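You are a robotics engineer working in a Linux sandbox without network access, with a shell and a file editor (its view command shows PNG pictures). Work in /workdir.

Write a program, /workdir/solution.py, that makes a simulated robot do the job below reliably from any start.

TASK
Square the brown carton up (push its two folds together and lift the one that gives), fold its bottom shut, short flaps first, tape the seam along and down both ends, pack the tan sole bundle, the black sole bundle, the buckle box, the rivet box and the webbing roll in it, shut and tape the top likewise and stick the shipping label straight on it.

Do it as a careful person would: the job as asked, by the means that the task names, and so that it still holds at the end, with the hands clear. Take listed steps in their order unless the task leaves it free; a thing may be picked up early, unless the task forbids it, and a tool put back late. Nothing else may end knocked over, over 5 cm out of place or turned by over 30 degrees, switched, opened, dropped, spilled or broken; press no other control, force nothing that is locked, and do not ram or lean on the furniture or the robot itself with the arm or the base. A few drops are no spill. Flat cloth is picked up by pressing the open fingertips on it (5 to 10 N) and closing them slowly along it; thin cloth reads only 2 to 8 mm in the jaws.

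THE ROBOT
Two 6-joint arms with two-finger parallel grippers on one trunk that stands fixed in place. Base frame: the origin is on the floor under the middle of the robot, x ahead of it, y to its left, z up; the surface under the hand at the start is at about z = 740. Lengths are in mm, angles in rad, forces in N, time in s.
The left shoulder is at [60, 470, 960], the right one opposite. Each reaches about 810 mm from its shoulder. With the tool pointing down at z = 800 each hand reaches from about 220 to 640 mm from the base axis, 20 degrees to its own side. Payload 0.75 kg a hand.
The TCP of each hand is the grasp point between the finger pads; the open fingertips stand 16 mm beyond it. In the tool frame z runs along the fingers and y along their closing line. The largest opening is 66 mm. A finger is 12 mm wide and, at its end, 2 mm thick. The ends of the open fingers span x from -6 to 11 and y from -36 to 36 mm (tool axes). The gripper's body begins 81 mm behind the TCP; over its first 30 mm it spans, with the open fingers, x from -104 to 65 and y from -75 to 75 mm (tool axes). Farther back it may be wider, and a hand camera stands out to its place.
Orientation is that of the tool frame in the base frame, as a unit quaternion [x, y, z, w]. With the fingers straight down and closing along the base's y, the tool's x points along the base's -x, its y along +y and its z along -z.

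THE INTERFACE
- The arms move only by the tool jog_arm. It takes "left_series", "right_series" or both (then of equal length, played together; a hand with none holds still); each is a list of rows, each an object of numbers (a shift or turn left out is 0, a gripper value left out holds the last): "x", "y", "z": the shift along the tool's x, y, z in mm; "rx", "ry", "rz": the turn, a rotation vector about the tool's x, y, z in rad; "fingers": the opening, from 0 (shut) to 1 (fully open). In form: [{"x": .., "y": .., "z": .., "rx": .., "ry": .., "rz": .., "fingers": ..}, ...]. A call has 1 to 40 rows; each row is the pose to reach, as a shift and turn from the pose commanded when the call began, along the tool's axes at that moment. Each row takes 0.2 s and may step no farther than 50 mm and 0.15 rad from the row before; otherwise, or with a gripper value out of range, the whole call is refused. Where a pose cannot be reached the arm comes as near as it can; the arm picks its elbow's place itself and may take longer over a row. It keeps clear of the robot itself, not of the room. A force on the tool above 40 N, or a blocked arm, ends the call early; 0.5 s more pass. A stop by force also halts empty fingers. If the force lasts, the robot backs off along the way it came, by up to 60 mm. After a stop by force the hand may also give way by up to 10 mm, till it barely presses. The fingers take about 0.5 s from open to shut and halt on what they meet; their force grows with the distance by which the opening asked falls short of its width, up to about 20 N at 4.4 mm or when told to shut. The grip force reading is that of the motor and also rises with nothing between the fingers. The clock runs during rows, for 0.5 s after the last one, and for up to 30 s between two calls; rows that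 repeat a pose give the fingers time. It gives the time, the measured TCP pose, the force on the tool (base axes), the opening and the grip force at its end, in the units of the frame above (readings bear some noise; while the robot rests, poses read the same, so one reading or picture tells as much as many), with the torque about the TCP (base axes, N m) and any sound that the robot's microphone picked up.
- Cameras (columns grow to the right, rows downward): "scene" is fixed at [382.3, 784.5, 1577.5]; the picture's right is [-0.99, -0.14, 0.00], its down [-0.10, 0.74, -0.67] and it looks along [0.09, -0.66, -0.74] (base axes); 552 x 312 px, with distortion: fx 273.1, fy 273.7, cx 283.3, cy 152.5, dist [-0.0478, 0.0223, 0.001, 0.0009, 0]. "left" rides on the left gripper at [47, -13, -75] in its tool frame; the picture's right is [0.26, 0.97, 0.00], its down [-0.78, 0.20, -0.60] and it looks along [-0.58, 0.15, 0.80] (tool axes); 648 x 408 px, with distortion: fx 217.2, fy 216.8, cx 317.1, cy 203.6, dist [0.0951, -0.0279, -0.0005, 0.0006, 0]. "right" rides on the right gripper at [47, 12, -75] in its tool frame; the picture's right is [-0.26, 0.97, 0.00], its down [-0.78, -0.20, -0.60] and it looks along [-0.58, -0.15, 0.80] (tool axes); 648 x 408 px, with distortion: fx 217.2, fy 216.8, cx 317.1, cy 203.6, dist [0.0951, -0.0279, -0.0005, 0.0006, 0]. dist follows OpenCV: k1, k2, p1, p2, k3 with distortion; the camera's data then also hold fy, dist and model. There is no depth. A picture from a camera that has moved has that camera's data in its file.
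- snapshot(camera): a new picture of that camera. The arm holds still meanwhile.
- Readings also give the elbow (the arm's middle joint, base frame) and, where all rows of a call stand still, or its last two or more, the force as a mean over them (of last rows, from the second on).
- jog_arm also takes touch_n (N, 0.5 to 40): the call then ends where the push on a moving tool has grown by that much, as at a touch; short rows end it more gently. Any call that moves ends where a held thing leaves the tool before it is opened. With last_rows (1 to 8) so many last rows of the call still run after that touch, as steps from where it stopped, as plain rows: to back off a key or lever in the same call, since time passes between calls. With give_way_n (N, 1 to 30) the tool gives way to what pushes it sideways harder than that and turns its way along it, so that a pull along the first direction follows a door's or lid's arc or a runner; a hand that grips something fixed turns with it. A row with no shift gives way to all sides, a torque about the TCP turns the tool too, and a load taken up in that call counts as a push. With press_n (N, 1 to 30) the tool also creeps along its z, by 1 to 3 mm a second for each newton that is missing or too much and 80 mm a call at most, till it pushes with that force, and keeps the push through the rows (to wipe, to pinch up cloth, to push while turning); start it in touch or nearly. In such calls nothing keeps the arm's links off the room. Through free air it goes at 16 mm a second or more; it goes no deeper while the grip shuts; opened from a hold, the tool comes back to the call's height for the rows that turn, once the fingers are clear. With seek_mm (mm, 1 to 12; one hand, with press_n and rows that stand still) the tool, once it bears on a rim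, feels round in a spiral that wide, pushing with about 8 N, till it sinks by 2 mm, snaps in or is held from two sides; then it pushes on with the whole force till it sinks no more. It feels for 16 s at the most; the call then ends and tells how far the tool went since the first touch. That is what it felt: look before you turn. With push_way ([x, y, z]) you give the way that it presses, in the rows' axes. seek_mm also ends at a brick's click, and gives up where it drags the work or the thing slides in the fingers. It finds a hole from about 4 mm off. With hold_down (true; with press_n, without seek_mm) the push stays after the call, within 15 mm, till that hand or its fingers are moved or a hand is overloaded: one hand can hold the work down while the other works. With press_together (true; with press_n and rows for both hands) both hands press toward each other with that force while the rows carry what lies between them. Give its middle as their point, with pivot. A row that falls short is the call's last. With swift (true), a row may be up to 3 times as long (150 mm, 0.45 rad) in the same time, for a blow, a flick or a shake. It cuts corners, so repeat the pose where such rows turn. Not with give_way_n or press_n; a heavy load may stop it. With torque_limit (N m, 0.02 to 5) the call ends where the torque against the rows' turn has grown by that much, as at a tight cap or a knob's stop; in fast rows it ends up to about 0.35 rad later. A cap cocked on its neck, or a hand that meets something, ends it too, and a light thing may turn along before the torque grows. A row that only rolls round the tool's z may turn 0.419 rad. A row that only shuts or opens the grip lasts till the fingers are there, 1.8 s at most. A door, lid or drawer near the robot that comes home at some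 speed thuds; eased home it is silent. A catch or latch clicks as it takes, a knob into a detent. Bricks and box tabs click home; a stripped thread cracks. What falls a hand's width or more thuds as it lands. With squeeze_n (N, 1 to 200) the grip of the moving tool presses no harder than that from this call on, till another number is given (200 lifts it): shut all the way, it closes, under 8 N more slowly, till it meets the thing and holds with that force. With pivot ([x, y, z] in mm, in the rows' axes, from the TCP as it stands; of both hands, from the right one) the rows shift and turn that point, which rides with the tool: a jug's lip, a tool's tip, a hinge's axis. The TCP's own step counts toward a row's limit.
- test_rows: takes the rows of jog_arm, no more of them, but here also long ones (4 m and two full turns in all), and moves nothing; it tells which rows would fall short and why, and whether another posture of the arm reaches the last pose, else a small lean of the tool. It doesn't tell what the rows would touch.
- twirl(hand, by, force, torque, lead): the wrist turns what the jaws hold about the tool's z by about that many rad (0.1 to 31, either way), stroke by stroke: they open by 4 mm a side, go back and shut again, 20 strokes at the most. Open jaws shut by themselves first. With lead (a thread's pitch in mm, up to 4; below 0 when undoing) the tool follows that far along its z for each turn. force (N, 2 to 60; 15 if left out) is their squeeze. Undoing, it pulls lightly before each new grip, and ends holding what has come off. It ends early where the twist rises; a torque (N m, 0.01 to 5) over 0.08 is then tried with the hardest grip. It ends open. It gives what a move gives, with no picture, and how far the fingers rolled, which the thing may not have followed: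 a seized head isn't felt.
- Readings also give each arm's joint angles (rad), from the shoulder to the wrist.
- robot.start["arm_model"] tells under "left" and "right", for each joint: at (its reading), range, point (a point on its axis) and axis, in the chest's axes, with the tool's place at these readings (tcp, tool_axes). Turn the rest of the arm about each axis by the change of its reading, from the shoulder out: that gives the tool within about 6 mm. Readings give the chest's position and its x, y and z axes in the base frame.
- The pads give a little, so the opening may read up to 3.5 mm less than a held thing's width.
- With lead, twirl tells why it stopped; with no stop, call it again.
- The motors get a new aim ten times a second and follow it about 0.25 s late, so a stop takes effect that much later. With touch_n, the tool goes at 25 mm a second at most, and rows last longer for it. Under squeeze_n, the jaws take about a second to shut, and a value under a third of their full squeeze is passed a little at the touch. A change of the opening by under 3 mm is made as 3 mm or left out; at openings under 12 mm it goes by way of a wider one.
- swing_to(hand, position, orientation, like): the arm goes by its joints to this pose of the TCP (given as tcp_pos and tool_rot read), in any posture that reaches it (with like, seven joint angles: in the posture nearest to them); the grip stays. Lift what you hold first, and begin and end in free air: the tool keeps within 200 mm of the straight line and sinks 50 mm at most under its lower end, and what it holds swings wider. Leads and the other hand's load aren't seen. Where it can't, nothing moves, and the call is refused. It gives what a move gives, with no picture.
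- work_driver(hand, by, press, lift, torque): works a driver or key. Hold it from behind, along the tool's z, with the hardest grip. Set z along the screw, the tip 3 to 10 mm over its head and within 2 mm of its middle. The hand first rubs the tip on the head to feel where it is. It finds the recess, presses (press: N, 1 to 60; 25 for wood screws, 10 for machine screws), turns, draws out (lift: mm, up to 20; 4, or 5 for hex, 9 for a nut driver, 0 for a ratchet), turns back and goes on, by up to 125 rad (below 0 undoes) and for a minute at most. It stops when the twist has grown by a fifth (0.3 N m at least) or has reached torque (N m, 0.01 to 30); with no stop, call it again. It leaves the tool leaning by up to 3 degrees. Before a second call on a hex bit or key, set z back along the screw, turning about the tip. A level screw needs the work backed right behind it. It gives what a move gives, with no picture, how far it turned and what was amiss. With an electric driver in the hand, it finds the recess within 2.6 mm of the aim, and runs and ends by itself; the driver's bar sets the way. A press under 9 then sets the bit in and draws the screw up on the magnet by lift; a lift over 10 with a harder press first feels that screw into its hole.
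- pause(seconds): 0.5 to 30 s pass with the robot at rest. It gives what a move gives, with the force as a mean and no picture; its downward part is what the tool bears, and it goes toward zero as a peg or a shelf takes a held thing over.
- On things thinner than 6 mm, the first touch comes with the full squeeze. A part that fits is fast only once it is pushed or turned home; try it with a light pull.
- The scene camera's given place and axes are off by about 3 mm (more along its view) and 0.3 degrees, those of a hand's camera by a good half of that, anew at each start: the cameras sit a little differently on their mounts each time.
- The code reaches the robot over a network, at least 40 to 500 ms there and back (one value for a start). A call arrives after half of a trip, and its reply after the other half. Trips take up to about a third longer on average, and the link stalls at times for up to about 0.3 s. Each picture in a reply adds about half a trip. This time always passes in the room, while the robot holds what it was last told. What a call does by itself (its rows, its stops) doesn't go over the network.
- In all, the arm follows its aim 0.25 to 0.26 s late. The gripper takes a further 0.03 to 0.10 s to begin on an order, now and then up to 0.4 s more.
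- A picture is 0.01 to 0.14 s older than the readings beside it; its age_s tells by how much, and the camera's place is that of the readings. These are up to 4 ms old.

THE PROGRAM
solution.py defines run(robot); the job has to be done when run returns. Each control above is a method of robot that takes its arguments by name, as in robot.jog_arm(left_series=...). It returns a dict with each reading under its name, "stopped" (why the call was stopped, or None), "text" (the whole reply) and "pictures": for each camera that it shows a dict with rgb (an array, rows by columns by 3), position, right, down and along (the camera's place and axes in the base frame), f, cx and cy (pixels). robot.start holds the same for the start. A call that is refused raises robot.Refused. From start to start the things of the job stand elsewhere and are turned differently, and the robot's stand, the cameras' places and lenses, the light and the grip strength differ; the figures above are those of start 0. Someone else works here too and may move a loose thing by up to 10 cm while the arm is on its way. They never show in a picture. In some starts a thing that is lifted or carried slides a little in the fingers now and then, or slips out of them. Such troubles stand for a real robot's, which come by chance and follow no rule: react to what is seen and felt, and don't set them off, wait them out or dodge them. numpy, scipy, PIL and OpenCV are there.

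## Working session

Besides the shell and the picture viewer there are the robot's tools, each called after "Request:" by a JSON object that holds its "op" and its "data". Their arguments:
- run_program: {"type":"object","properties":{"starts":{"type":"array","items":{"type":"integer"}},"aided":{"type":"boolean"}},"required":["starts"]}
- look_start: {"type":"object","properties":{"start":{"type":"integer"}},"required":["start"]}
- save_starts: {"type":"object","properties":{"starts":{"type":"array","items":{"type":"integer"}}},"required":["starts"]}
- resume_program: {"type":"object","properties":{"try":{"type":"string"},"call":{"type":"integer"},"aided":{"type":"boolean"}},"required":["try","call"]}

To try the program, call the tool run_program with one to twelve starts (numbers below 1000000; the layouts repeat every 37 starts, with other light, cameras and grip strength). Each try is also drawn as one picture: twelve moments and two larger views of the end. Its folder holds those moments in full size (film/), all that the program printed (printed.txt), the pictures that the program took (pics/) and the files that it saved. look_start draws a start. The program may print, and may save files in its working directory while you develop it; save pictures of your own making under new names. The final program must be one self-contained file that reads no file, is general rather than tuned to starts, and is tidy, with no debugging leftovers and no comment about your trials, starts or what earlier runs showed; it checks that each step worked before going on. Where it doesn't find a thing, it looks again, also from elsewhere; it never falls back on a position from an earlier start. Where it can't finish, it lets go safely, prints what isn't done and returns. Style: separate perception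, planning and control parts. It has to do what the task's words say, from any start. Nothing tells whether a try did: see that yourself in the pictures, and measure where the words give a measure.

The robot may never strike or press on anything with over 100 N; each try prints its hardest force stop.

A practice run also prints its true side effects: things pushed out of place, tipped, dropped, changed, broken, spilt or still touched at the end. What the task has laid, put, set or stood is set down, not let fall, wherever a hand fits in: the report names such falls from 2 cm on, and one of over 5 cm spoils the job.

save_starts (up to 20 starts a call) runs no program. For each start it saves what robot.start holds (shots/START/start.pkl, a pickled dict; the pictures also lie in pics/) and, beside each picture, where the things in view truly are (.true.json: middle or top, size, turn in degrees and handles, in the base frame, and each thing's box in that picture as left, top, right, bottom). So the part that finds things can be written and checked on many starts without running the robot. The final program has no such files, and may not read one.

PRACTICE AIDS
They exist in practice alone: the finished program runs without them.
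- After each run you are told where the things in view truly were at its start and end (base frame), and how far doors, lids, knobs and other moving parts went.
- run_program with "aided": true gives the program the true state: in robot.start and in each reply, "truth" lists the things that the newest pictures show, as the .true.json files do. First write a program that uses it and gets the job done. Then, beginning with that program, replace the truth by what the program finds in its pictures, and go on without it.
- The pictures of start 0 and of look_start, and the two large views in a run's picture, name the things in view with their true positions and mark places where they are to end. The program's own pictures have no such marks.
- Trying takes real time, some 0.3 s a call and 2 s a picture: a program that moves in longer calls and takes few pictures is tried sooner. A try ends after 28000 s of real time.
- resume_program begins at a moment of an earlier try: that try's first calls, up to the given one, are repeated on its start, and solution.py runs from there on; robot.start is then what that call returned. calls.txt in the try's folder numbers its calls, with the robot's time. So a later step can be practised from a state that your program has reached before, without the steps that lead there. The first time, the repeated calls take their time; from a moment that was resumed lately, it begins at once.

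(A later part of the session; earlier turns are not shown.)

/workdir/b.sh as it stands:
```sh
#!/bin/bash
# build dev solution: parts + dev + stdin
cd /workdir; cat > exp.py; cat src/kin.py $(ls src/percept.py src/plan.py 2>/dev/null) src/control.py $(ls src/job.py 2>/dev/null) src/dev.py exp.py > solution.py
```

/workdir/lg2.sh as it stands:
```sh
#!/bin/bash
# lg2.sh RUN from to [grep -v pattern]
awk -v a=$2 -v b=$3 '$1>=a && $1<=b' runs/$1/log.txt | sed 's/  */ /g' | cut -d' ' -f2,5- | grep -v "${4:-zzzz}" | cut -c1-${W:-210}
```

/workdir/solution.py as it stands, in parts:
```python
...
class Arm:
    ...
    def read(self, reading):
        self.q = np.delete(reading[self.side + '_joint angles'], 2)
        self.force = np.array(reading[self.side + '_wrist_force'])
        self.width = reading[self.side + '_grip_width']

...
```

```bash
cd /workdir && ./b.sh <<'E'
AID=False
E
python3 - <<'E'
import numpy as np
exec(open('/workdir/solution.py').read())
print(copy, deepcopy)
E
sed -n 1,400p src/percept.py
```

```text
<function copy at 0x7f61648f9b20> <function deepcopy at 0x7f61648f9c60>


# ======================================================================
# Perception: box models fitted to outlines in the pictures
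# ======================================================================

TABLE_Z = 740.0
TABLE_COLOUR = vec(134, 172, 139)
CELL = 5.0
GRID = np.dstack(np.meshgrid(np.arange(100, 900, CELL), np.arange(-760, 760, CELL), indexing='ij'))
WORK_AREA = (np.abs(GRID[..., 0] - 490) < 240) & (np.abs(GRID[..., 1]) < 620)
CUBE = np.array([[x, y, z] for x in (0, 1) for y in (0, 1) for z in (0, 1)], float)
CUBE_EDGES = [(a, b) for a in range(8) for b in range(a) if np.abs(CUBE[a] - CUBE[b]).sum() == 1]


def block(T, low, high):
    """The eight corners of a box that spans from low to high in the frame T."""
    return place(T, np.asarray(low) + CUBE * (np.asarray(high) - np.asarray(low)))


def disc(T, radius):
    """Points round a circle in the xy plane of the frame T."""
    angles = np.arange(0, 360, 18)
    return place(T, radius * np.column_stack([cos(angles), sin(angles), 0 * angles]))


def edges_of(solids):
    """The edges of some boxes and discs, as pairs of indices into their joined corners."""
    firsts = np.cumsum([0] + [len(solid) for solid in solids])
    return np.array([(first + a, first + b) for first, solid in zip(firsts, solids)
                     for a, b in (CUBE_EDGES if len(solid) == 8 else zip(range(len(solid)), np.roll(range(len(solid)), 1)))])


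def thinned(points, cell):
    return points[np.unique(np.round(points / cell), axis=0, return_index=True)[1]]


def ramp(value, low, high):
    return np.clip((value - low) / (high - low), 0, 1)


def finger_solids(T, width):
    """The two fingers of a gripper at the tool pose T."""
    solids = []
    for sign in (1, -1):
        section = [(-6, 11, 0, 2, TIP), (-16, 22, 0, 24, -42), (-16, 30, 0, 28, -62), (-16, 30, 0, 28, -72)]
        solids.append(place(T, [(x, sign * (width / 2 + y), z)
                                for x0, x1, y0, y1, z in section for x in (x0, x1) for y in (y0, y1)]))
    return solids


def hand_solids(T, width):
    """Fingers, rail, both cameras and motor housing."""
    return finger_solids(T, width) + [block(T, (-25, -76, -112), (25, 76, -80)), block(T, (25, -35, -125), (66, 35, -72)),
                                      block(T, (-105, -30, -152), (-25, 30, -92)), block(T, (-32, -38, -205), (32, 38, -112))]


def limb_solids(side, q):
    upper, fore, wrist, _ = chain(side, q)
    return [block(upper, (-75, -50, -60), (45, 50, UPPER_ARM + 35)), block(fore, (-32, -48, -35), (32, 48, FOREARM + 30)),
            block(shift(*shoulder(side)), (-100, -100, -130), (100, 100, 0))]


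class View:
    """A picture, its camera, and how strongly each pixel shows each colour."""

    def __init__(self, picture, balance=None):
        self.pose = frame(np.column_stack([picture[k] for k in ('right', 'down', 'along')]), picture['position'])
        self.lens = np.array([[picture['f'], 0, picture['cx']], [0, picture['fy'], picture['cy']], [0, 0, 1]])
        self.dist = np.array(picture['dist'], float)
        self.rgb = picture['rgb'].astype(np.float32)
        self.shape = self.rgb.shape[:2]
        self.hidden = np.zeros(self.shape, np.uint8)
        self.balance = self.table_balance() if balance is None else balance
        self.rgb *= self.balance.astype(np.float32)
        soft = np.log(cv2.GaussianBlur(self.rgb, (0, 0), 0.7) + 6)
        self.r, self.b, self.light = soft[..., 0] - soft[..., 1], soft[..., 2] - soft[..., 1], soft[..., 1]
        self.maps = {}

    def table_balance(self):
        """Channel gains that give the green table top its usual colour."""
        colours = self.from_above(self.rgb)[0][WORK_AREA]
        red, green, blue = colours.T
        table = (green > 1.1 * red) & (green > 1.08 * blue) & (green < 1.5 * red) & (green > 60)
        return TABLE_COLOUR / np.median(colours[table], axis=0) if table.sum() > 200 else np.ones(3)

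    def colour(self, name):
        if name not in self.maps:
            self.maps[name] = COLOURS[name](self.r, self.b, self.light).astype(np.float32)
        return self.maps[name]

    def project(self, points, pose=None):
        """Pixels of points, and which of them lie within the lens's field."""
        local = place(inv(self.pose if pose is None else pose), points)
        x, y = (local[:, :2] / np.maximum(local[:, 2:], 1.0)).T
        radius = np.hypot(x, y)
        ahead = (local[:, 2] > 5) & (radius < 1.85)
        r2 = np.minimum(radius, 1.85) ** 2
        k1, k2, p1, p2, k3 = self.dist
        gain = 1 + r2 * (k1 + r2 * (k2 + r2 * k3))
        u = x * gain + ahead * (2 * p1 * x * y + p2 * (r2 + 2 * x * x))
        v = y * gain + ahead * (p1 * (r2 + 2 * y * y) + 2 * p2 * x * y)
        return np.column_stack([u, v]) * self.lens.diagonal()[:2] + self.lens[:2, 2], ahead

    def rays(self, pixels):
        flat = cv2.undistortPointsIter(np.array(pixels, float).reshape(-1, 1, 2), self.lens, self.dist, None, None,
                                       (cv2.TERM_CRITERIA_COUNT, 25, 0))[:, 0]
        return np.column_stack([flat, np.ones(len(flat))]) @ self.pose[:3, :3].T

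    def at_height(self, pixels, z):
        rays = self.rays(pixels)
        return self.pose[:3, 3] + rays * ((z - self.pose[2, 3]) / np.minimum(rays[:, 2], -1e-3))[:, None]

    def sample(self, image, pixels, outside=0):
        """Interpolated image values at a two-dimensional array of pixels."""
        pixels = np.clip(pixels, -50, 2000).astype(np.float32)
        return cv2.remap(image, pixels[..., 0], pixels[..., 1], cv2.INTER_LINEAR, borderValue=outside)

    def from_above(self, image, z=TABLE_Z, grid=GRID):
        """An image resampled on a level grid, and where that grid is seen."""
        pixels, ahead = self.project(np.dstack([grid, np.full(grid.shape[:2], z)]).reshape(-1, 3))
        pixels = np.where(ahead[:, None], pixels, -50).reshape(grid.shape)
        return self.sample(image, pixels), self.sample(self.hidden, pixels, 1) == 0

    def paint(self, image, solid, value):
        """Fill the outline of a convex solid."""
        pairs = CUBE_EDGES if len(solid) == 8 else [(a, b) for a in range(len(solid)) for b in range(a)]
        a, b = solid[np.array(pairs).T]
        points = (a + (b - a) * np.linspace(0, 1, 7)[:, None, None]).reshape(-1, 3)
        points = points[place(inv(self.pose), points)[:, 2] > 5]
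        if len(points) > 2:
            pixels = np.clip(self.project(points)[0], -3000, 3000)
            cv2.fillConvexPoly(image, cv2.convexHull(np.round(pixels * 8).astype(np.int32)), value, shift=3)

    def hide(self, solids, margin=3):
        mask = np.zeros(self.shape, np.uint8)
        for solid in solids:
            self.paint(mask, solid, 1)
        self.hidden = self.hidden | cv2.dilate(mask, np.ones((2 * margin + 1,) * 2, np.uint8))

    def without(self, solids):
        """The same view with some more solids blanked."""
        view = copy(self)
        view.hide(solids)
        return view

    def outline(self, solids, spacing=7.0):
        """Points on the joint outline of some boxes and discs, as weights of their corners, with outward normals."""
        corners, ends = np.concatenate(solids), edges_of(solids)
        pixels = np.clip(self.project(corners)[0], -200, 900)
        counts = np.clip(np.linalg.norm(pixels[ends[:, 0]] - pixels[ends[:, 1]], axis=1) / spacing + 0.6, 0, 40).astype(int)
        pairs = np.repeat(ends, counts, axis=0)
        if not len(pairs):
            return pairs, np.zeros(0), np.zeros((0, 2))
        share = np.concatenate([(np.arange(n) + 0.5) / n for n in counts if n])
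        (here, ahead), (on, _) = (self.project(along_edges(corners, pairs, share + d)) for d in (0, 0.002))
        normal = (on - here)[:, ::-1] * [1, -1]
        normal /= np.linalg.norm(normal, axis=1, keepdims=True) + 1e-9
        covered = np.zeros(self.shape, np.uint8)
        for solid in solids:
            self.paint(covered, solid, 255)
        sides = self.sample(covered, here[:, None] + normal[:, None] * vec(-2, 2)[:, None]).astype(float)
        normal *= np.sign(sides[:, 0] - sides[:, 1])[:, None]
        keep = (ahead & (np.abs(sides[:, 0] - sides[:, 1]) > 200)
                & (self.sample(self.hidden, here[:, None], 1)[:, 0] == 0))
        outermost = keep.copy()
        for k in np.flatnonzero(keep):
            gap = (here[keep] - here[k])
            outward = gap @ normal[k]
            beside = np.abs(gap @ (normal[k, ::-1] * [1, -1])) < spacing
            outermost[k] = not np.any(beside & (outward > 0.05) & (outward < 4) & (normal[keep] @ normal[k] > 0.99)
                                      & np.any(pairs[keep] != pairs[k], axis=1))
        return pairs[outermost], share[outermost], normal[outermost]

    def find_steps(self, colour, pixels, normal, reach):
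        """Where the colour ends along each normal, and whether that step is clear."""
        side = max(3, min(int(reach) // 2, 8))
        steps = np.arange(-reach - side, reach + side + 1)
        line = pixels[:, None] + normal[:, None] * steps[:, None]
        seen = self.sample(self.hidden, line, 1) == 0
        level = np.cumsum(np.pad((self.sample(self.colour(colour), line) - 0.5) * seen, ((0, 0), (1, 0))), axis=1)
        cut = np.arange(side, len(steps) - side + 1)
        contrast = (2 * level[:, cut] - level[:, cut - side] - level[:, cut + side]) / side
        best = (contrast - 0.25 * ((steps[cut] - 0.5) / reach) ** 2).argmax(axis=1)
        rough = pixels + normal * (steps[cut][best] - 0.5)[:, None]
        strip = self.sample(self.rgb, rough[:, None] + normal[:, None] * np.arange(-3, 3.1, 0.5)[:, None])
        inner, outer = strip[:, :2].mean(axis=1), strip[:, -2:].mean(axis=1)
        step = inner - outer
        mix = np.einsum('nkc,nc->nk', strip[:, 2:-2] - outer[:, None], step) / ((step ** 2).sum(axis=1)[:, None] + 1)
        fine = np.clip((np.clip(mix, -0.2, 1.2) - 0.5).sum(axis=1) * 0.5, -1.5, 1.5)
        return rough + normal * fine[:, None], contrast[np.arange(len(best)), best] > 0.6


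COLOURS = {
    'card': lambda r, b, light: ramp(r - b, 0.16, 0.3) * ramp(r, -0.06, 0.03) * ramp(r, 0.55, 0.42),
    'board': lambda r, b, light: 1 - ramp(np.minimum(-r, -b), 0.04, 0.13),
    'table': lambda r, b, light: ramp(np.minimum(-r, -b), 0.04, 0.13),
    'red': lambda r, b, light: ramp(r, 0.26, 0.4) * ramp(r + b, 0.0, 0.15),
    'orange': lambda r, b, light: ramp(b, -0.42, -0.58) * ramp(r, 0.12, 0.22),
    'green': lambda r, b, light: ramp(r, -0.34, -0.44) * ramp(b, -0.1, -0.2),
    'yellow': lambda r, b, light: ramp(b, -0.4, -0.55) * ramp(r, 0.26, 0.18) * ramp(r, -0.25, -0.15),
    'blue': lambda r, b, light: ramp(b, 0.14, 0.28),
    'white': lambda r, b, light: ramp(light, 4.95, 5.25) * ramp(np.abs(r) + np.abs(b), 0.22, 0.14),
}


def along_edges(corners, pairs, share):
    return corners[pairs[:, 0]] + (corners[pairs[:, 1]] - corners[pairs[:, 0]]) * share[:, None]


def fit(views, model, guess, spread, reaches, cameras=None):
    """Adjust parameters until the model's outlines lie on the colour steps in the views.

    `model(p)` lists (colour, boxes); `cameras(p)`, if given, lists the views' poses.  The parameters are
    expected within `spread` of zero.  Returns them and, for each view and part, how many outline points were looked at and how many agree."""
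    p = np.array(guess, float)
    for reach in reaches:
        parts, marks = model(p), []
        for v, view in enumerate(views):
            view.pose = cameras(p)[v] if cameras else view.pose
            for k, (colour, solids) in enumerate(parts):
                pairs, share, normal = view.outline(solids)
                if len(pairs):
                    pixels = view.project(along_edges(np.concatenate(solids), pairs, share))[0]
                    found, clear = view.find_steps(colour, pixels, normal, reach)
                    marks.append((v, k, len(pairs), pairs[clear], share[clear], normal[clear], found[clear]))

        def misses(p):
            corners = [np.concatenate(solids) for _, solids in model(p)]
            poses = cameras(p) if cameras else [None] * len(views)
            return [((views[v].project(along_edges(corners[k], pairs, share), poses[v])[0] - found) * normal).sum(axis=1)
                    for v, k, _, pairs, share, normal, found in marks] + [np.zeros(0)]

        for _ in range(2):
            miss = np.concatenate(misses(p))
            slopes = np.column_stack([(np.concatenate(misses(p + d)) - miss) * 100 for d in np.diag(spread) / 100])
            move, scale = np.zeros(len(p)), max(0.7, reach / 6)
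            for _ in range(8):
                weight = 0.2 / (1 + ((miss + slopes @ move) / scale) ** 2) ** 2 / scale ** 2
                move = -np.linalg.solve(slopes.T @ (slopes * weight[:, None]) + np.eye(len(p)),
                                        slopes.T @ (weight * miss) + p / spread)
            p = p + move * spread
    tally = np.zeros((len(views), len(parts), 2))
    for (v, k, count, *_), miss in zip(marks, misses(p)):
        tally[v, k] = count, (np.abs(miss) < 2).sum()
    for v, view in enumerate(views):
        view.pose = cameras(p)[v] if cameras else view.pose
    return p, tally


# The carton's frame: origin under the middle of its front wall's outside; x from the bottom to the top
# opening, y along that wall towards the fold it shares with the left wall, z into the tube.
CARD, LENGTH, WIDTH, HEIGHT, FLAP = 3.5, 220.0, 160.0, 101.0, 80.0
WALLS, LONG, SHORT = ('front', 'left', 'back', 'right'), ('front', 'back'), ('right', 'left')


def wall_frames(shear):
    """For each wall a frame on the middle of its inner face (y along it, z into the tube) and its span."""
    side = vec(0, -WIDTH * cos(shear), WIDTH * sin(shear))
    return {'front': (shift(z=CARD), LENGTH),
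            'left': (shift(*(side / 2 + vec(0, LENGTH / 2, CARD))) @ rx(180 - shear), WIDTH),
            'back': (shift(*(side + vec(0, 0, CARD))) @ rx(180), LENGTH),
            'right': (shift(*(side / 2 + vec(0, -LENGTH / 2, CARD))) @ rx(-shear), WIDTH)}


def carton_plates(shear, flaps=None):
    """Walls and flaps by name; shear is 90 for a square tube, a flap's angle is 90 when it is shut."""
    plates = {}
    for name, (T, span) in wall_frames(shear).items():
        half = HEIGHT / 2 - (CARD if span == WIDTH else 0)
        plates[name] = block(T, (-half, -span / 2, -CARD), (half, span / 2, 0))
        for end in ('bottom', 'top'):
            hinge = crease(shear, end, name) @ ry((flaps or {}).get((end, name), 0.0))
            plates[end, name] = block(hinge, (-CARD / 2, 2 - span / 2, 0), (CARD / 2, span / 2 - 2, FLAP))
    return plates


def crease(shear, end, name):
    """A frame on the middle of a flap's crease: x towards the inside of the carton, z along the upright flap."""
    T, span = wall_frames(shear)[name]
    sign = -1 if end == 'bottom' else 1
    half = HEIGHT / 2 - (CARD if span == WIDTH else 0)
    return T @ shift(sign * half, 0, -CARD / 2) @ frame(np.column_stack([(0, 0, 1), (0, -sign, 0), (sign, 0, 0)]), 0)


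def level(x, y, yaw, z=TABLE_Z):
    return shift(x, y, z) @ rz(yaw)


def evidence(views, colour, z=TABLE_Z, grid=GRID):
    """On a level grid: towards 1 where the views show the colour, towards -1 where not, 0 where unseen."""
    votes, count = np.zeros(grid.shape[:2]), np.zeros(grid.shape[:2])
    for view in views:
        value, seen = view.from_above(view.colour(colour), z, grid)
        votes += (2 * value - 1) * seen
        count += seen
    return (votes / (count + 0.3)).astype(np.float32)


def within(middle, size, grid=GRID):
    """The grid cells inside a rectangle."""
    local = (grid - middle[:2]) @ rz(middle[2])[:2, :2]
    return np.all(np.abs(local) < np.asarray(size) / 2, axis=-1)


def best_rectangle(votes, size, allowed=True, rim=20.0, yaws=range(-90, 90, 4), grid=GRID):
    """The place (x, y, yaw) where a rectangle is best filled and its rim is not, and a score up to 1."""
    cell = grid[1, 0, 0] - grid[0, 0, 0]
    half = np.array(size) / 2
    span = np.ceil((np.linalg.norm(half) + rim) / cell)
    x, y = np.mgrid[-span:span + 1, -span:span + 1] * cell
    best = (-1.0, None)
    for yaw in yaws:
        beyond = np.maximum(np.abs(x * cos(yaw) + y * sin(yaw)) - half[0], np.abs(y * cos(yaw) - x * sin(yaw)) - half[1])
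        inside, outside = beyond < 0, (beyond >= 0) & (beyond < rim)
        kernel = (inside / inside.sum() - outside / outside.sum()).astype(np.float32) / 2
        score = np.where(allowed, cv2.filter2D(votes, -1, kernel, borderType=cv2.BORDER_CONSTANT), -1)
        at = np.unravel_index(score.argmax(), score.shape)
        best = max(best, (float(score[at]), np.r_[grid[at], yaw]), key=lambda found: found[0])
    return best[1], best[0]


FLAT = carton_plates(2.0)
FLAT_SIZE = (HEIGHT + 2 * FLAP, LENGTH + WIDTH)
BOARD_SIZES = {'right': (300.0, 240.0), 'left': (340.0, 280.0)}


def board_solid(side, T):
    half = np.array(BOARD_SIZES[side]) / 2
    return block(T, (*-half, 0), (*half, 9))


def slot_depth(views, T):
    """How dark the slots between the upper flaps are, if the flat carton's middle has this pose."""
    depths = []
    for sign in (1, -1):
        x, y = np.meshgrid(sign * np.arange(62, 120, 4.0), np.arange(16, 45, 1.0), indexing='ij')
        grid = place(T, np.dstack([x, y, 0 * x]))[..., :2]
        for view in views:
            light, seen = view.from_above(view.light, TABLE_Z + 12, grid)
            if seen.all():
                profile = light.mean(axis=0)
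                depths.append(np.median(profile) - profile[8:-8].min())
    return np.mean(depths) if depths else 0.0


def right_way_round(views, T):
    """The pose of the flat carton's middle, turned so that the bottom flaps are towards its -x."""
    return max((T, T @ rz(180)), key=lambda way: slot_depth(views, way))


def search_flat(views):
    """The rough pose of the flat carton's middle."""
    middle, score = best_rectangle(evidence(views, 'card', TABLE_Z + 10), FLAT_SIZE, WORK_AREA)
    if score < 0.45:
        raise Trouble('the flat carton is not to be seen')
    return right_way_round(views, level(*middle))


def search_table(views):
    """Rough poses of the flat carton, the boards to either side of it and the table's near edge."""
    flat, table = search_flat(views), evidence(views, 'table')
    table[within(np.r_[flat[:2, 3], heading(flat)], np.add(FLAT_SIZE, 16))] = 1
    found = {side: level(*best_rectangle(-table, size, WORK_AREA & (SIDE[side] * (GRID[..., 1] - flat[1, 3]) > 150))[0])
             for side, size in BOARD_SIZES.items()}
    rise = np.convolve(table[:, np.abs(GRID[0, :, 1]) < 550].mean(axis=1), vec(1, 1, 1, -1, -1, -1), 'same')
    return {**found, 'flat': flat, 'edge': level(GRID[5 + rise[5:60].argmax(), 0, 0], 0, 0)}


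GOODS = {'tan sole bundle': (142, 54, 38), 'black sole bundle': (129, 49, 38), 'buckle box': (75, 48, 36),
         'rivet box': (60, 42, 32), 'webbing roll': (54, 54, 25)}
BOARD_Z, GUN_Z, LABEL_Z = 749.0, 778.0, 824.0
LABEL_SIZE = (114.0, 76.0)
BELONGS = {'left': ['gun', 'label'], 'right': list(GOODS)}

# What marks each thing out: colour, middle, size on the table and height.  A sole's band lies towards its heel.
MARKS = {'buckle box': ('green', (0, 0), (75, 48), 36), 'rivet box': ('yellow', (0, 0), (60, 42), 32),
         'webbing roll': ('blue', (0, 0), (54, 54), 25), 'tan sole bundle': ('red', (-17, 0), (22, 47), 38),
         'black sole bundle': ('white', (-15, 0), (22, 43), 38)}


def boxes_of(name, T):
    """Boxes round one of the goods, the label or the gun.

    The frame of the first two lies under their middle, x along their length.  The gun's lies in the middle of its
    roller, x towards its nose, y towards the roll, z along the axles."""
    if name == 'gun':
        return [block(T, (-160, 27, -29), (-54, 95, 29)), block(T, (-141, 8, -29), (-73, 114, 29)),
                block(T, (-54, -14, -29), (12, 45, 29)), block(T, (-296, 21, -17), (-160, 45, 17))]
    length, width, height = (*LABEL_SIZE, 0.1) if name == 'label' else GOODS[name]
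    return [block(T, (-length / 2, -width / 2, 0), (length / 2, width / 2, height))]


def looks_of(name, T):
    """The coloured parts of a thing."""
    if name in BOARD_SIZES:
        return [('board', [board_solid(name, T)])]
    if name == 'flat':
        return [('board', [place(T @ shift(y=WIDTH / 2), plate) for plate in FLAT.values()])]
    if name == 'edge':
```

```bash
cd /workdir && sed -n 400,745p src/percept.py
```

```text
    if name == 'edge':
        return [('table', [block(T, (0, -500, -0.1), (12, 500, 0))])]
    if name == 'gun':
        return [('red', [disc(T @ shift(-107, 60, 25), 35.7)]), ('red', [block(T, (-293, 23, -16.5), (-166, 43, 16.5))])]
    if name == 'label':
        return [('white', boxes_of(name, T))]
    colour, middle, (length, width), height = MARKS[name]
    if length == width:
        return [(colour, [disc(T @ shift(z=z), width / 2) for z in (2, height)])]
    return [(colour, [block(T @ shift(*middle), (-length / 2, -width / 2, 1), (length / 2, width / 2, height))])]


def moved_by(T, change):
    """A pose shifted and turned on the table."""
    return shift(*change[:2]) @ T @ rz(change[2])


def patch(middle, half, cell):
    return np.dstack(np.meshgrid(*[np.arange(m - half, m + half, cell) for m in middle[:2]], indexing='ij'))


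def end_contrast(views, name, T):
    """How much of an edge the pictures show round both ends of a sole."""
    length, width, height = GOODS[name]
    angles = np.arange(-60, 61, 15)
    way = np.column_stack([cos(angles), sin(angles), 0 * angles])
    way = np.concatenate([way, -way])
    rim = way * (0.4 * width) + np.sign(way[:, :1]) * vec(length / 2 - 0.4 * width, 0, 0) + vec(0, 0, height)
    found = []
    for view in views:
        pixels = view.project(place(T, rim[:, None] + way[:, None] * np.arange(-6, 7, 2.0)[:, None]).reshape(-1, 3))[0]
        pixels = pixels.reshape(len(rim), -1, 2)
        strips = np.dstack([view.sample(image, pixels) for image in (view.light, 4 * view.r, 2 * view.b)])
        steps = np.linalg.norm(strips[:, 2:] - strips[:, :-2], axis=2).max(axis=1)
        found += list(np.minimum(steps, 0.3)[~view.sample(view.hidden, pixels, 1).any(axis=1)])
    return np.mean(found) if found else 0.0


def search_goods(views, names, middle, taken):
    """Rough poses of those of the named goods that show within reach of a place, leaving out the `taken` boxes."""
    grid, found = patch(middle, 290, 2.5), {}
    free = np.ones(grid.shape[:2], bool)
    for box in taken:
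        free &= ~within(np.r_[box[:, :2].mean(axis=0), 0], np.ptp(box[:, :2], axis=0), grid)
    for name, (colour, offset, size, height) in MARKS.items():
        if name in names:
            votes = evidence(views, colour, BOARD_Z + height, grid)
            if name.endswith('box'):
                sticker = np.minimum(evidence(views, 'white', BOARD_Z + height, grid), cv2.dilate(votes, np.ones((17, 17))))
                votes = np.maximum(votes, sticker)
            spot, score = best_rectangle(votes, size, free, 10, range(-90, 90, 6) if size[0] != size[1] else (0,), grid)
            if score > 0.3:
                ways = [level(*spot, BOARD_Z) @ rz(turn) @ shift(*np.negative(offset)) for turn in (0, 180)]
                found[name] = max(ways, key=lambda T: end_contrast(views, name, T)) if any(offset) else ways[0]
                free &= ~within(spot, np.add(size, 24), grid)
    return found


def search_gun(views, middle):
    """The gun's rough pose, from its round hub and its long handle, or None."""
    grid = patch(middle, 330, 4.0)
    hub, score = best_rectangle(evidence(views, 'red', GUN_Z + 25, grid), (62, 62), True, 14, (0, 30, 60), grid)
    votes = evidence(views, 'red', GUN_Z + 14, grid)

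    def handle(yaw):
        T = level(*hub[:2], yaw, GUN_Z) @ shift(107, -60)
        return votes[within(np.r_[place(T, (-230, 33, 0))[:2], yaw], (120, 20), grid)].mean(), T

    filled, T = max((handle(yaw) for yaw in range(-180, 180, 3)), key=lambda found: found[0])
    return T if min(score, filled) > 0.2 else None


def search_label(views, board):
    """The label's rough pose on its feeder, x pointing away from the robot, or None."""
    middle = np.r_[board[:2, 3], heading(board)]
    grid = patch(middle, 220, 4.0)
    votes = cv2.morphologyEx(evidence(views, 'white', LABEL_Z, grid), cv2.MORPH_CLOSE, np.ones((7, 7)))
    spot, score = best_rectangle(votes, LABEL_SIZE, within(middle, BOARD_SIZES['left'], grid), 12, range(-90, 90, 3), grid)
    return level(*spot, LABEL_Z) if score > 0.3 else None


def refine(views, name, T, reaches=(10, 6, 3, 3)):
    """The pose of one of the goods, the gun or the label near a guess, or None if it is not there."""
    change, tally = fit(views, lambda change: looks_of(name, moved_by(T, change)), np.zeros(3), vec(8, 8, 6), reaches)
    looked, agreed = tally.sum(axis=(0, 1))
    return moved_by(T, change) if agreed >= max(6, 0.3 * looked) else None


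def search_things(views, names, bench, middle):
    """The poses of those of the named things that show within reach of a place."""
    found = search_goods(views, names, middle, bench.things(*names) + [np.concatenate(bench.carton.solids())] * bool(bench.packed))
    if 'gun' in names:
        found['gun'] = search_gun(views, middle)
    if 'label' in names:
        found['label'] = search_label(views, bench.boards['left'])
    found = {name: refine(views, name, T) for name, T in found.items() if T is not None}
    return {name: T for name, T in found.items() if T is not None}


class Eyes:
    """Makes views out of pictures, allowing for the errors of the arms and the cameras.

    Each camera's errors begin with its mount's shift and turn; a hand's go on with its arm's joints and stand."""

    HAND_SPREAD = vec(1.6, 1.6, 1.6, 0.2, 0.2, 0.2, 0.8, 0.45, 0.4, 2.5, 1.4, 3.5, 4.0, 4.0, 2.5, 0.25, 0.25)
    SPREADS = {'left': HAND_SPREAD, 'right': HAND_SPREAD, 'scene': vec(3.0, 3.0, 5.0, 0.35, 0.35, 0.35)}
    JOINTS, ROLL, STAND = slice(6, 12), 11, slice(12, 17)

    def __init__(self, arms):
        self.arms = arms
        self.errors = {camera: 0 * spread for camera, spread in self.SPREADS.items()}
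        self.balances = {}

    def view(self, camera, picture):
        view = View(picture, self.balances.get(camera))
        view.camera, view.mount = camera, view.pose
        if camera in SIDE:
            arm = self.arms[camera]
            hand = forward(camera, arm.q, stand(camera))
            view.hide(finger_solids(hand, arm.width))
            view.joints, view.mount = arm.q.copy(), inv(hand) @ view.pose
        view.pose = self.true_pose(view, self.errors[camera])
        for side, arm in self.arms.items():
            if side != camera:
                view.hide(hand_solids(arm.pose, arm.width) + limb_solids(side, arm.q + arm.offset))
        return view

    def true_pose(self, view, error):
        mount = view.mount @ nudge(np.r_[error[:3], np.radians(error[3:6])])
        if view.camera not in SIDE:
            return mount
        return forward(view.camera, view.joints + np.radians(error[self.JOINTS]), stand(view.camera, error[self.STAND])) @ mount

    def find_rolls(self, views):
        """Find the roll error of each wrist that makes all views agree best about where the table shows."""
        def votes(view):
            view.pose = self.true_pose(view, self.errors[view.camera])
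            return evidence([view], 'table')[WORK_AREA]

        fixed = 2 * sum(votes(view) for view in views if view.camera == 'scene')
        for side in SIDE:
            def agreement(roll):
                self.errors[side][self.ROLL] = roll
                own = [votes(view) for view in views if view.camera == side]
                return np.sum((fixed + sum(own)) ** 2 - sum(v ** 2 for v in own))
            agreement(max(np.arange(-12, 12.1, 1.5), key=agreement))

    def calibrate(self, views, things, reaches):
        """Fit the errors together with the poses of some things; returns those poses."""
        ends = np.cumsum([len(spread) for spread in self.SPREADS.values()])

        def errors(p):
            return dict(zip(self.SPREADS, np.split(p, ends)))

        def poses(p):
            return {name: moved_by(T, change) for (name, T), change in zip(things.items(), p[ends[-1]:].reshape(-1, 3))}

        p, tally = fit(views, lambda p: [part for name, T in poses(p).items() for part in looks_of(name, T)],
                       np.r_[np.concatenate(list(self.errors.values())), np.zeros(3 * len(things))],
                       np.r_[np.concatenate(list(self.SPREADS.values())), [20, 20, 6] * len(things)], reaches,
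                       lambda p: [self.true_pose(view, errors(p)[view.camera]) for view in views])
        for side in SIDE:
            looked, agreed = tally[[view.camera == side for view in views]].sum(axis=(0, 1))
            if agreed < max(120, 0.35 * looked):
                raise Trouble(f'the {side} camera does not agree with the other ones')
        self.errors = errors(p)
        for camera in self.errors:
            self.balances[camera] = np.median([view.balance for view in views if view.camera == camera], axis=0)
        return poses(p)


def tube_middle(shear):
    return vec(0, -WIDTH / 2 * cos(shear), CARD + WIDTH / 2 * sin(shear))


class Carton:
    """The carton standing on the table, on its open lower flaps or on its shut ones.

    The yaw is the heading of its long walls towards the left end; `flaps` are the angles of the upper flaps."""

    def __init__(self, x, y, yaw, shear=90.0, legs=True, flaps=None):
        self.x, self.y, self.yaw, self.shear, self.legs = x, y, yaw, shear, legs
        self.flaps = {**dict.fromkeys(WALLS, 0.0), **(flaps or {})}
        self.rim = level(x, y, yaw, TABLE_Z + HEIGHT + (FLAP if legs else CARD / 2))
        self.frame = self.rim @ shift(z=-HEIGHT / 2) @ rz(-90) @ ry(90) @ shift(*-tube_middle(shear))

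    @property
    def middle(self):
        return place(self.frame, tube_middle(self.shear))

    def near(self, other, distance, turn):
        return np.linalg.norm((self.middle - other.middle)[:2]) < distance and abs(wrap(self.yaw - other.yaw)) < turn

    def changed(self, flaps=None, **others):
        now = {name: getattr(self, name) for name in ('x', 'y', 'yaw', 'shear', 'legs')}
        return type(self)(**{**now, **others}, flaps={**self.flaps, **(flaps or {})})

    def placed(self, x, y, yaw):
        """The same carton with its middle at another place."""
        swung = self.changed(x=0, y=0, yaw=yaw)
        return swung.changed(x=x - swung.middle[0], y=y - swung.middle[1])

    def crease(self, name):
        return self.frame @ crease(self.shear, 'bottom', name)

    def solids(self, without=()):
        """Walls and flaps, but for the named upper flaps."""
        angles = {('bottom', name): angle for name, angle in self.flaps.items()}
        return [place(self.frame, plate) for key, plate in carton_plates(self.shear, angles).items()
                if not (key[0] == 'bottom' and key[1] in without or key[0] == 'top' and not self.legs)]


class Tube(Carton):
    """The carton lying on its front wall, flat or opened; x, y and yaw are those of that wall."""

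    def __init__(self, *place_and_shape, **named):
        super().__init__(*place_and_shape, **named)
        self.frame = level(self.x, self.y, self.yaw)


def silhouette(view, solids):
    mask = np.zeros(view.shape, np.uint8)
    for solid in solids:
        view.paint(mask, solid, 1)
    return (mask > 0) & (view.hidden == 0)


def search_carton(views, carton):
    """The carton moved to where its corners and edges best keep within the card colour of all views."""
    corners = np.concatenate(carton.changed(x=0, y=0, yaw=0).solids())
    points = thinned(np.concatenate([along_edges(corners, pairs, np.full(len(pairs), share))
                                     for pairs in [edges_of(np.split(corners, len(corners) // 8))] for share in (0, 0.5, 1)]), 25.0)
    points += (points.mean(axis=0) - points) * 0.04
    shifts = patch((0, 0), 144, 12.0).reshape(-1, 2)

    def best(turn):
        spots = place(level(carton.x, carton.y, carton.yaw + turn, 0), points) + np.pad(shifts, ((0, 0), (0, 1)))[:, None]
        score = -np.linalg.norm(shifts, axis=1) / 2000 - abs(turn) / 1500
        for view in views:
            pixels, ahead = view.project(spots.reshape(-1, 3))
            pixels = np.where(ahead[:, None], pixels, -50).reshape(len(shifts), -1, 2)
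            score += np.where(view.sample(view.hidden, pixels, 1) > 0, 0.7, view.sample(view.colour('card'), pixels)).mean(axis=1)
        return score.max(), turn, *shifts[score.argmax()]

    _, turn, dx, dy = max(best(turn) for turn in range(-88, 89, 8))
    return carton.changed(x=carton.x + dx, y=carton.y + dy, yaw=carton.yaw + turn)


def card_area(views, solids):
    """The area within the outlines of some solids that shows card, less the area that does not, in square mm."""
    middle = np.mean(solids, axis=(0, 1))
    return sum((2 * view.colour('card')[silhouette(view, solids)] - 1).sum()
               * (np.linalg.norm(view.pose[:3, 3] - middle) / view.lens[0, 0]) ** 2 for view in views)


def search_shape(views, carton):
    """The lying tube's shear, or the standing carton's flap angles, that fill the card colour best."""
    if isinstance(carton, Tube):
        return max((carton.changed(shear=shear) for shear in (carton.shear, 2, *range(10, 131, 10))),
                   key=lambda tube: card_area(views, tube.solids()) - 40 * abs(tube.shear - carton.shear))
    for name, expected in carton.flaps.items():
        carton = max((carton.changed({name: angle}) for angle in (expected, *range(-60, 91, 10))),
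                     key=lambda bent: card_area(views, bent.solids()) - 40 * abs(bent.flaps[name] - expected))
    return carton


def fit_carton(views, carton, reaches):
    """The carton fitted to the views from a near guess, and the share of its outline that agrees."""
    def shaped(p):
        return carton.changed({name: carton.flaps[name] + change for name, change in zip(WALLS, p[4:])},
                              x=carton.x + p[0], y=carton.y + p[1], yaw=carton.yaw + p[2], shear=carton.shear + p[3])

    spread = vec(15, 15, 8, 0.1 if carton.shear < 5 else 6, *[0.1 if isinstance(carton, Tube) else 6] * 4)
    p, tally = fit(views, lambda p: [('card', shaped(p).solids())], np.zeros(8), spread, reaches)
    looked, agreed = tally.sum(axis=(0, 1))
    return shaped(p), agreed / (looked + 10)


def find_carton(views, expected):
    """Where and how the carton stands, and how well that agrees with the views."""
    def guesses():
        yield expected
        for angle in (None,) if isinstance(expected, Tube) else (None, 50.0, 0.0):
            found = search_carton(views, expected if angle is None else expected.changed(dict.fromkeys(LONG, angle)))
            yield from (found.changed(yaw=found.yaw + turn) for turn in (0, 7, -7))

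    best = (expected, 0.0)
    for guess in guesses():
        shaped = search_shape(views, fit_carton(views, guess, (16, 10, 6))[0])
        best = max(best, fit_carton(views, shaped, (10, 6, 4, 3)), key=lambda found: found[1])
        if best[1] > 0.73:
            break
    return best


def card_share(view, carton):
    """The share of the carton's visible outline area that shows card; 1 if too little of it is in view."""
    shown = view.colour('card')[silhouette(view, carton.solids())]
    return shown.mean() if len(shown) > 1500 else 1.0


def tape_contrasts(views, carton):
    """Up the right end, along the seam and down the left end: how much more orange the middle is than the sides."""
    end = LENGTH / 2 + CARD
    stations = ([(shift(-end, 0, -down) @ ry(-90)) for down in (30, 12)] + [shift(along) for along in range(-100, 101, 20)]
                + [(shift(end, 0, -down) @ ry(90)) for down in (12, 30)])
    across = np.array([[(x, sign * y, 0) for x in (-4, 0, 4) for y in ys for sign in (1, -1)] for ys in ((8, 14), (36, 44))])
    found = np.full(len(stations), np.nan)
    for k, station in enumerate(stations):
        T = carton.rim @ station
        for view in views:
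            pixels = view.project(place(T, across.reshape(-1, 3)))[0].reshape(2, -1, 2)
            if unit(view.pose[:3, 3] - T[:3, 3]) @ T[:3, 2] > 0.25 and not view.sample(view.hidden, pixels, 1).any():
                middle, sides = np.median(view.sample(view.r - view.b, pixels), axis=1)
                found[k] = np.fmax(found[k], middle - sides)
    return found


class Bench:
    """Where the things on the table are.

    `places` has the poses of the loose things that lie about, `packed` those of the packed goods in the rim's frame."""

    def __init__(self, found):
        self.edge, self.boards = found['edge'], {side: found[side] for side in SIDE}
        self.places = {name: found[name] for name in BELONGS['left'] + BELONGS['right'] if name in found}
        self.packed, self.feeder = {}, found.get('label')
        self.carton = self.last_seen = Tube(*place(found['flat'], (0, WIDTH / 2, 0))[:2], heading(found['flat']), 2.0)
        self.views = self.seen_at = None

    def things(self, *without):
        """Boxes round the goods, the gun, the label and its feeder, but for the named ones."""
        poses = {**self.places, **{name: self.carton.rim @ T for name, T in self.packed.items()}}
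        found = [box for name, T in poses.items() if name not in without for box in boxes_of(name, T)]
        feeder = self.places.get('label', self.feeder)
        return found if feeder is None else found + [block(feeder, (-34, -61, -76), (88, 61, -3))]

    def obstacles(self, *without):
        """Boxes round everything but the named things and flaps."""
        middle = (self.boards['left'][1, 3] + self.boards['right'][1, 3]) / 2
        found = [block(self.edge, (0, -800, -100), (800, 800, 0)), block(np.eye(4), (-400, -800, 0), (184, 800, 838)),
                 block(self.edge @ shift(488, middle - 10) @ ry(36), (0, -225, 0), (60, 225, 335))]
        found += [board_solid(side, T) for side, T in self.boards.items()]
        return found + self.things(*without) + ([] if 'carton' in without else self.carton.solids(without))
```

Request:
{"op": "run_program", "data": {"starts": [14], "aided": true}}

```text
start 14: the program ran to its end; ended at 355 s after 207 calls; force stops 0; side effects: none; picture: runs/075_start14/film.png
truly, at the start (base frame, mm): brown carton middle [443.0, 199.0, 742.0], turned -91.0 degrees; tan sole bundle middle [403.0, -127.0, 768.0], turned -87.0 degrees; brown carton inside top [398.0, 200.0, 823.0], turned -91.0 degrees; black sole bundle middle [403.0, -217.0, 768.0], turned -87.0 degrees; buckle box middle [558.0, -120.0, 767.0], turned -94.0 degrees; rivet box middle [558.0, -198.0, 765.0], turned -94.0 degrees; webbing roll middle [542.0, -281.0, 761.0], turned -90.0 degrees; shipping label middle [550.0, 555.0, 824.0], turned -92.0 degrees; brown carton left bottom flap middle [356.0, 231.0, 748.0], turned to 0.0 degrees (shut 90.0, open 0.0); brown carton front bottom flap middle [352.0, 201.0, 742.0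], turned to 0.0 degrees (shut 90.0, open 0.0); brown carton left wall middle [443.0, 229.0, 748.0], turned to 2.0 degrees (shut 90.0, open 0.0); brown carton left top flap middle [531.0, 228.0, 748.0], turned to 0.0 degrees (shut 90.0, open 0.0); red tape gun middle [473.0, 408.0, 778.0], turned -2.0 degrees; brown carton front top flap middle [534.0, 198.0, 742.0], turned to 0.0 degrees (shut 90.0, open 0.0); brown carton back bottom flap middle [349.0, 41.0, 751.0], turned to 0.0 degrees (shut 90.0, open 0.0); brown carton back wall middle [441.0, 39.0, 751.0], turned to 178.0 degrees (shut 90.0, open 0.0)
truly, at the end (base frame, mm): brown carton middle [318.0, 119.0, 871.0], turned -92.0 degrees; tan sole bundle middle [403.0, -127.0, 768.0], turned -87.0 degrees; brown carton inside top [400.0, 117.0, 916.0], turned -92.0 degrees; black sole bundle middle [403.0, -217.0, 768.0], turned -87.0 degrees; buckle box middle [558.0, -120.0, 767.0], turned -94.0 degrees; rivet box middle [558.0, -198.0, 765.0], turned -94.0 degrees; webbing roll middle [542.0, -281.0, 761.0], turned -90.0 degrees; shipping label middle [550.0, 555.0, 824.0], turned -92.0 degrees; brown carton left bottom flap middle [393.0, 190.0, 959.0], turned to 0.0 degrees (shut 90.0, open 0.0); brown carton front bottom flap middle [318.0, 119.0, 963.0], turned to 0.0 degrees (shut 90.0, open 0.0); brown carton left wall middle [393.0, 190.0, 871.0], turned to 61.3 degrees (shut 90.0, open 0.0); red tape gun middle [473.0, 408.0, 778.0], turned -2.0 degrees; brown carton left top flap middle [393.0, 190.0, 784.0], turned to -0.0 degrees (shut 90.0, open 0.0); brown carton right bottom flap middle [385.0, -33.0, 959.0], turned to -0.1 degrees (shut 90.0, open 0.0); tape and label board middle [482.0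, 483.0, 744.0], turned -92.0 degrees; brown carton back bottom flap middle [460.0, 38.0, 963.0], turned to 0.2 degrees (shut 90.0, open 0.0)
truly, parts that move: brown carton left bottom flap turns from 90 (shut) to 0 (open) degrees: 0 at the start, 0 to 0.4 on the way, 0 at the end; brown carton front bottom flap turns from 90 (shut) to 0 (open) degrees: 0 at the start, 0 to 0.1 on the way, 0 at the end; brown carton left wall turns from 90 (shut) to 0 (open) degrees: 2 at the start, 2 to 103 on the way, 61.3 at the end; brown carton left top flap turns from 90 (shut) to 0 (open) degrees: 0 at the start, 0 to 0 on the way, -0 at the end; brown carton front top flap turns from 90 (shut) to 0 (open) degrees: 0 at the start, 0 to 1.3 on the way, 1.3 at the end; brown carton back bottom flap turns from 90 (shut) to 0 (open) degrees: 0 at the start, -5.5 to 0.4 on the way, 0.2 at the end; brown carton back wall turns from 90 (shut) to 0 (open) degrees: 178 at the start, 77 to 178 on the way, 118.7 at the end; brown carton right wall turns from 90 (shut) to 0 (open) degrees: 2 at the start, 2 to 62.9 on the way, 61.3 at the end
155 Trouble: the carton is not to be made out
170 Trouble: the carton is not to be made out
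185 Trouble: the carton is not to be made out
200 Trouble: the carton is not to be made out
205 GAVE UP squaring the carton up
```

```bash
cd /workdir && W=200 ./lg2.sh 075_start14 0 160; cat t2.py; cat t3.py
```

```text
0 == 0 finding the things
24 cal flat [442.6 198. ] -1.2 TRUE T 443,199 h-0.8 sh2 edge 249
28 refine gun [3, 3, 0, 1] from [1, 4, 0, -1]
28 refine label [2, 0, 0, -1] from [1, -1, 0, 2]
32 refine buckle box [-4, -17, 0, -2] from [-6, -17, 0, -2]
32 refine rivet box [-3, -3, 0, 0] from [-6, -6, 0, -2]
32 refine webbing roll [-2, -1, 0, 0] from [-2, -1, 0, 0]
32 refine tan sole bundle [-1, -1, 0, 0] from [-1, -5, 0, -3]
32 refine black sole bundle [-2, -3, 0, -1] from [-3, -2, 0, -3]
32 cal gun[2, 0, 0, 0] label[1, -1, 0, 0] buckl[-2, -2, 0, 0] rivet[-2, -2, 0, -1] webbi[-1, -1, 0, 0] tan s[-1, -3, 0, 0] black[-2, -3, 0, -1] flat [443.1 198.3] -0.9 TRUE T 443,199 h-0.8 sh2 edge 24
32 == 1 squaring the carton up
32 > shift_flat T 455,214 h0.0 sh2 
32 chose {'left': ('left', 0, -110, 0), 'right': ('right', 0, -110, -20)}
40 share left 0.99 
40 share right 0.99 
40 share scene 0.96 T 443,199 h-0.9 sh2 
58 done T 454,215 h0.2 sh2 
63 SEEN T 453,214 h0.1 sh2 (0.83) TRUE T 454,215 h0.1 sh2 
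63 > open_tube
71 share left 1.00 
71 share right 1.00 
71 share scene 1.00 T 454,215 h0.2 sh2 
94 share left 1.00 
94 share right 1.00 
94 share scene 1.00 T 454,215 h0.3 sh2 
117 held T 449,76 h-1.4 sh103 l tip[ 329 379 1050] lag[-1 -1 0] F[2 0 1] w66 r tip[438 31 913] lag[-5 8 -1] F[ 4 5 12] w65
123 done T 457,113 h-1.7 sh49 
128 SEEN T 456,113 h-1.8 sh49 (0.83) TRUE T 458,113 h-1.7 sh49 
128 > stand_carton L 380,55 h88.0 sh80 f0 l0 b0 r0
128 grip left [ 0. 0.6 -0.8] [ 0. -54. 57.] [ 0. -0.8 -0.6] ease 0.59
136 share left 0.97 
136 share scene 0.94 T 457,113 h-1.7 sh49 
139 grip l tip[360 53 872] lag[ 0 -2 0] F[-1 2 2] w2
143 grip l tip[462 83 968] lag[1 0 5] F[-4 2 -1] w30
144 done L 389,79 h88.4 sh61 f0 l0 b0 r-0
150 SEEN L 399,77 h89.5 sh75 f-1 l-1 b11 r-1 (0.51) TRUE L 389,79 h88.3 sh61 f0 l0 b0 r-0
150 SEEN T 449,116 h0.3 sh92 (0.22) TRUE L 389,79 h88.3 sh61 f0 l0 b0 r-0
155 SEEN L 396,92 h88.3 sh71 f0 l9 b9 r-2 (0.51) TRUE L 389,79 h88.4 sh61 f0 l0 b0 r-0
155 SEEN T 446,93 h0.4 sh100 (0.30) TRUE L 389,79 h88.4 sh61 f0 l0 b0 r-0
155 TROUBLE the carton is not to be made out ['square_up', 'inspect']
155 > recover
157 grip r tip[ 284 -85 1175] lag[0 1 1] F[-2 -2 -3] w66
159 grip l tip[ 284 196 1175] lag[0 0 0] F[ 3 -2 2] w66
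160 done L 389,79 h88.4 sh61 f0 l0 b0 r-0
from vlib import *
import sys
def pics(run,ns,path='v/a.png',cols=3,scale=1):
    S=[s for s in load(run) if s['n'] in ns]; ims=[]
    for s in S:
        v=view_of(s); r=rig_of(s)
        im=draw(v,[('card',r.bench.carton.solids())],scale); cv2.putText(im,f"{s['n']} {s['cam']}",(5,15),0,.5,(0,255,255),1); ims.append(im)
    tile(ims,cols,path)
if __name__=='__main__':
    pics(sys.argv[1],[int(a) for a in sys.argv[2:]],cols=2)
from vlib import *
import re,time
def inspections(run):
    ns=[int(l.split()[0]) for l in open(f'/workdir/runs/{run}/log.txt') if ' SEEN ' in l]; S={s['n']:s for s in load(run)}
    for n in dict.fromkeys(ns):
        if all(k in S for k in (n-2,n-1,n)):
            views=[view_of(S[k],True) for k in (n-2,n-1,n)]; r=rig_of(S[n]); spy.shear=90
            yield n,views,r.bench.carton,tbox()
def err(c,t): return np.r_[c.x-t.x,c.y-t.y,wrap(c.yaw-t.yaw),c.shear-t.shear,[c.flaps[k]-t.flaps[k] for k in WALLS]].round().astype(int).tolist()
if __name__=='__main__':
  for run in sys.argv[1:]:
    for n,views,e,t in inspections(run):
        if t is None: continue
        t0=time.time(); c,a=find_carton(views,e); d=err(c,t)
        if max(map(abs,d[:3]))>2 or max(abs(d[3]),abs(d[4]),abs(d[6]))>3 or a<.7:
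            s=search_carton(views,e); c2,a2=fit_carton(views,e,(16,10,6,4,3)); c3,a3=fit_carton(views,t,(4,3))
            print(run,n,f'{a:.2f}',d,'search',err(s,t)[:3],f'| from expected {a2:.2f}',err(c2,t),f'| from truth {a3:.2f}',err(c3,t),f'{time.time()-t0:.1f}s')
```

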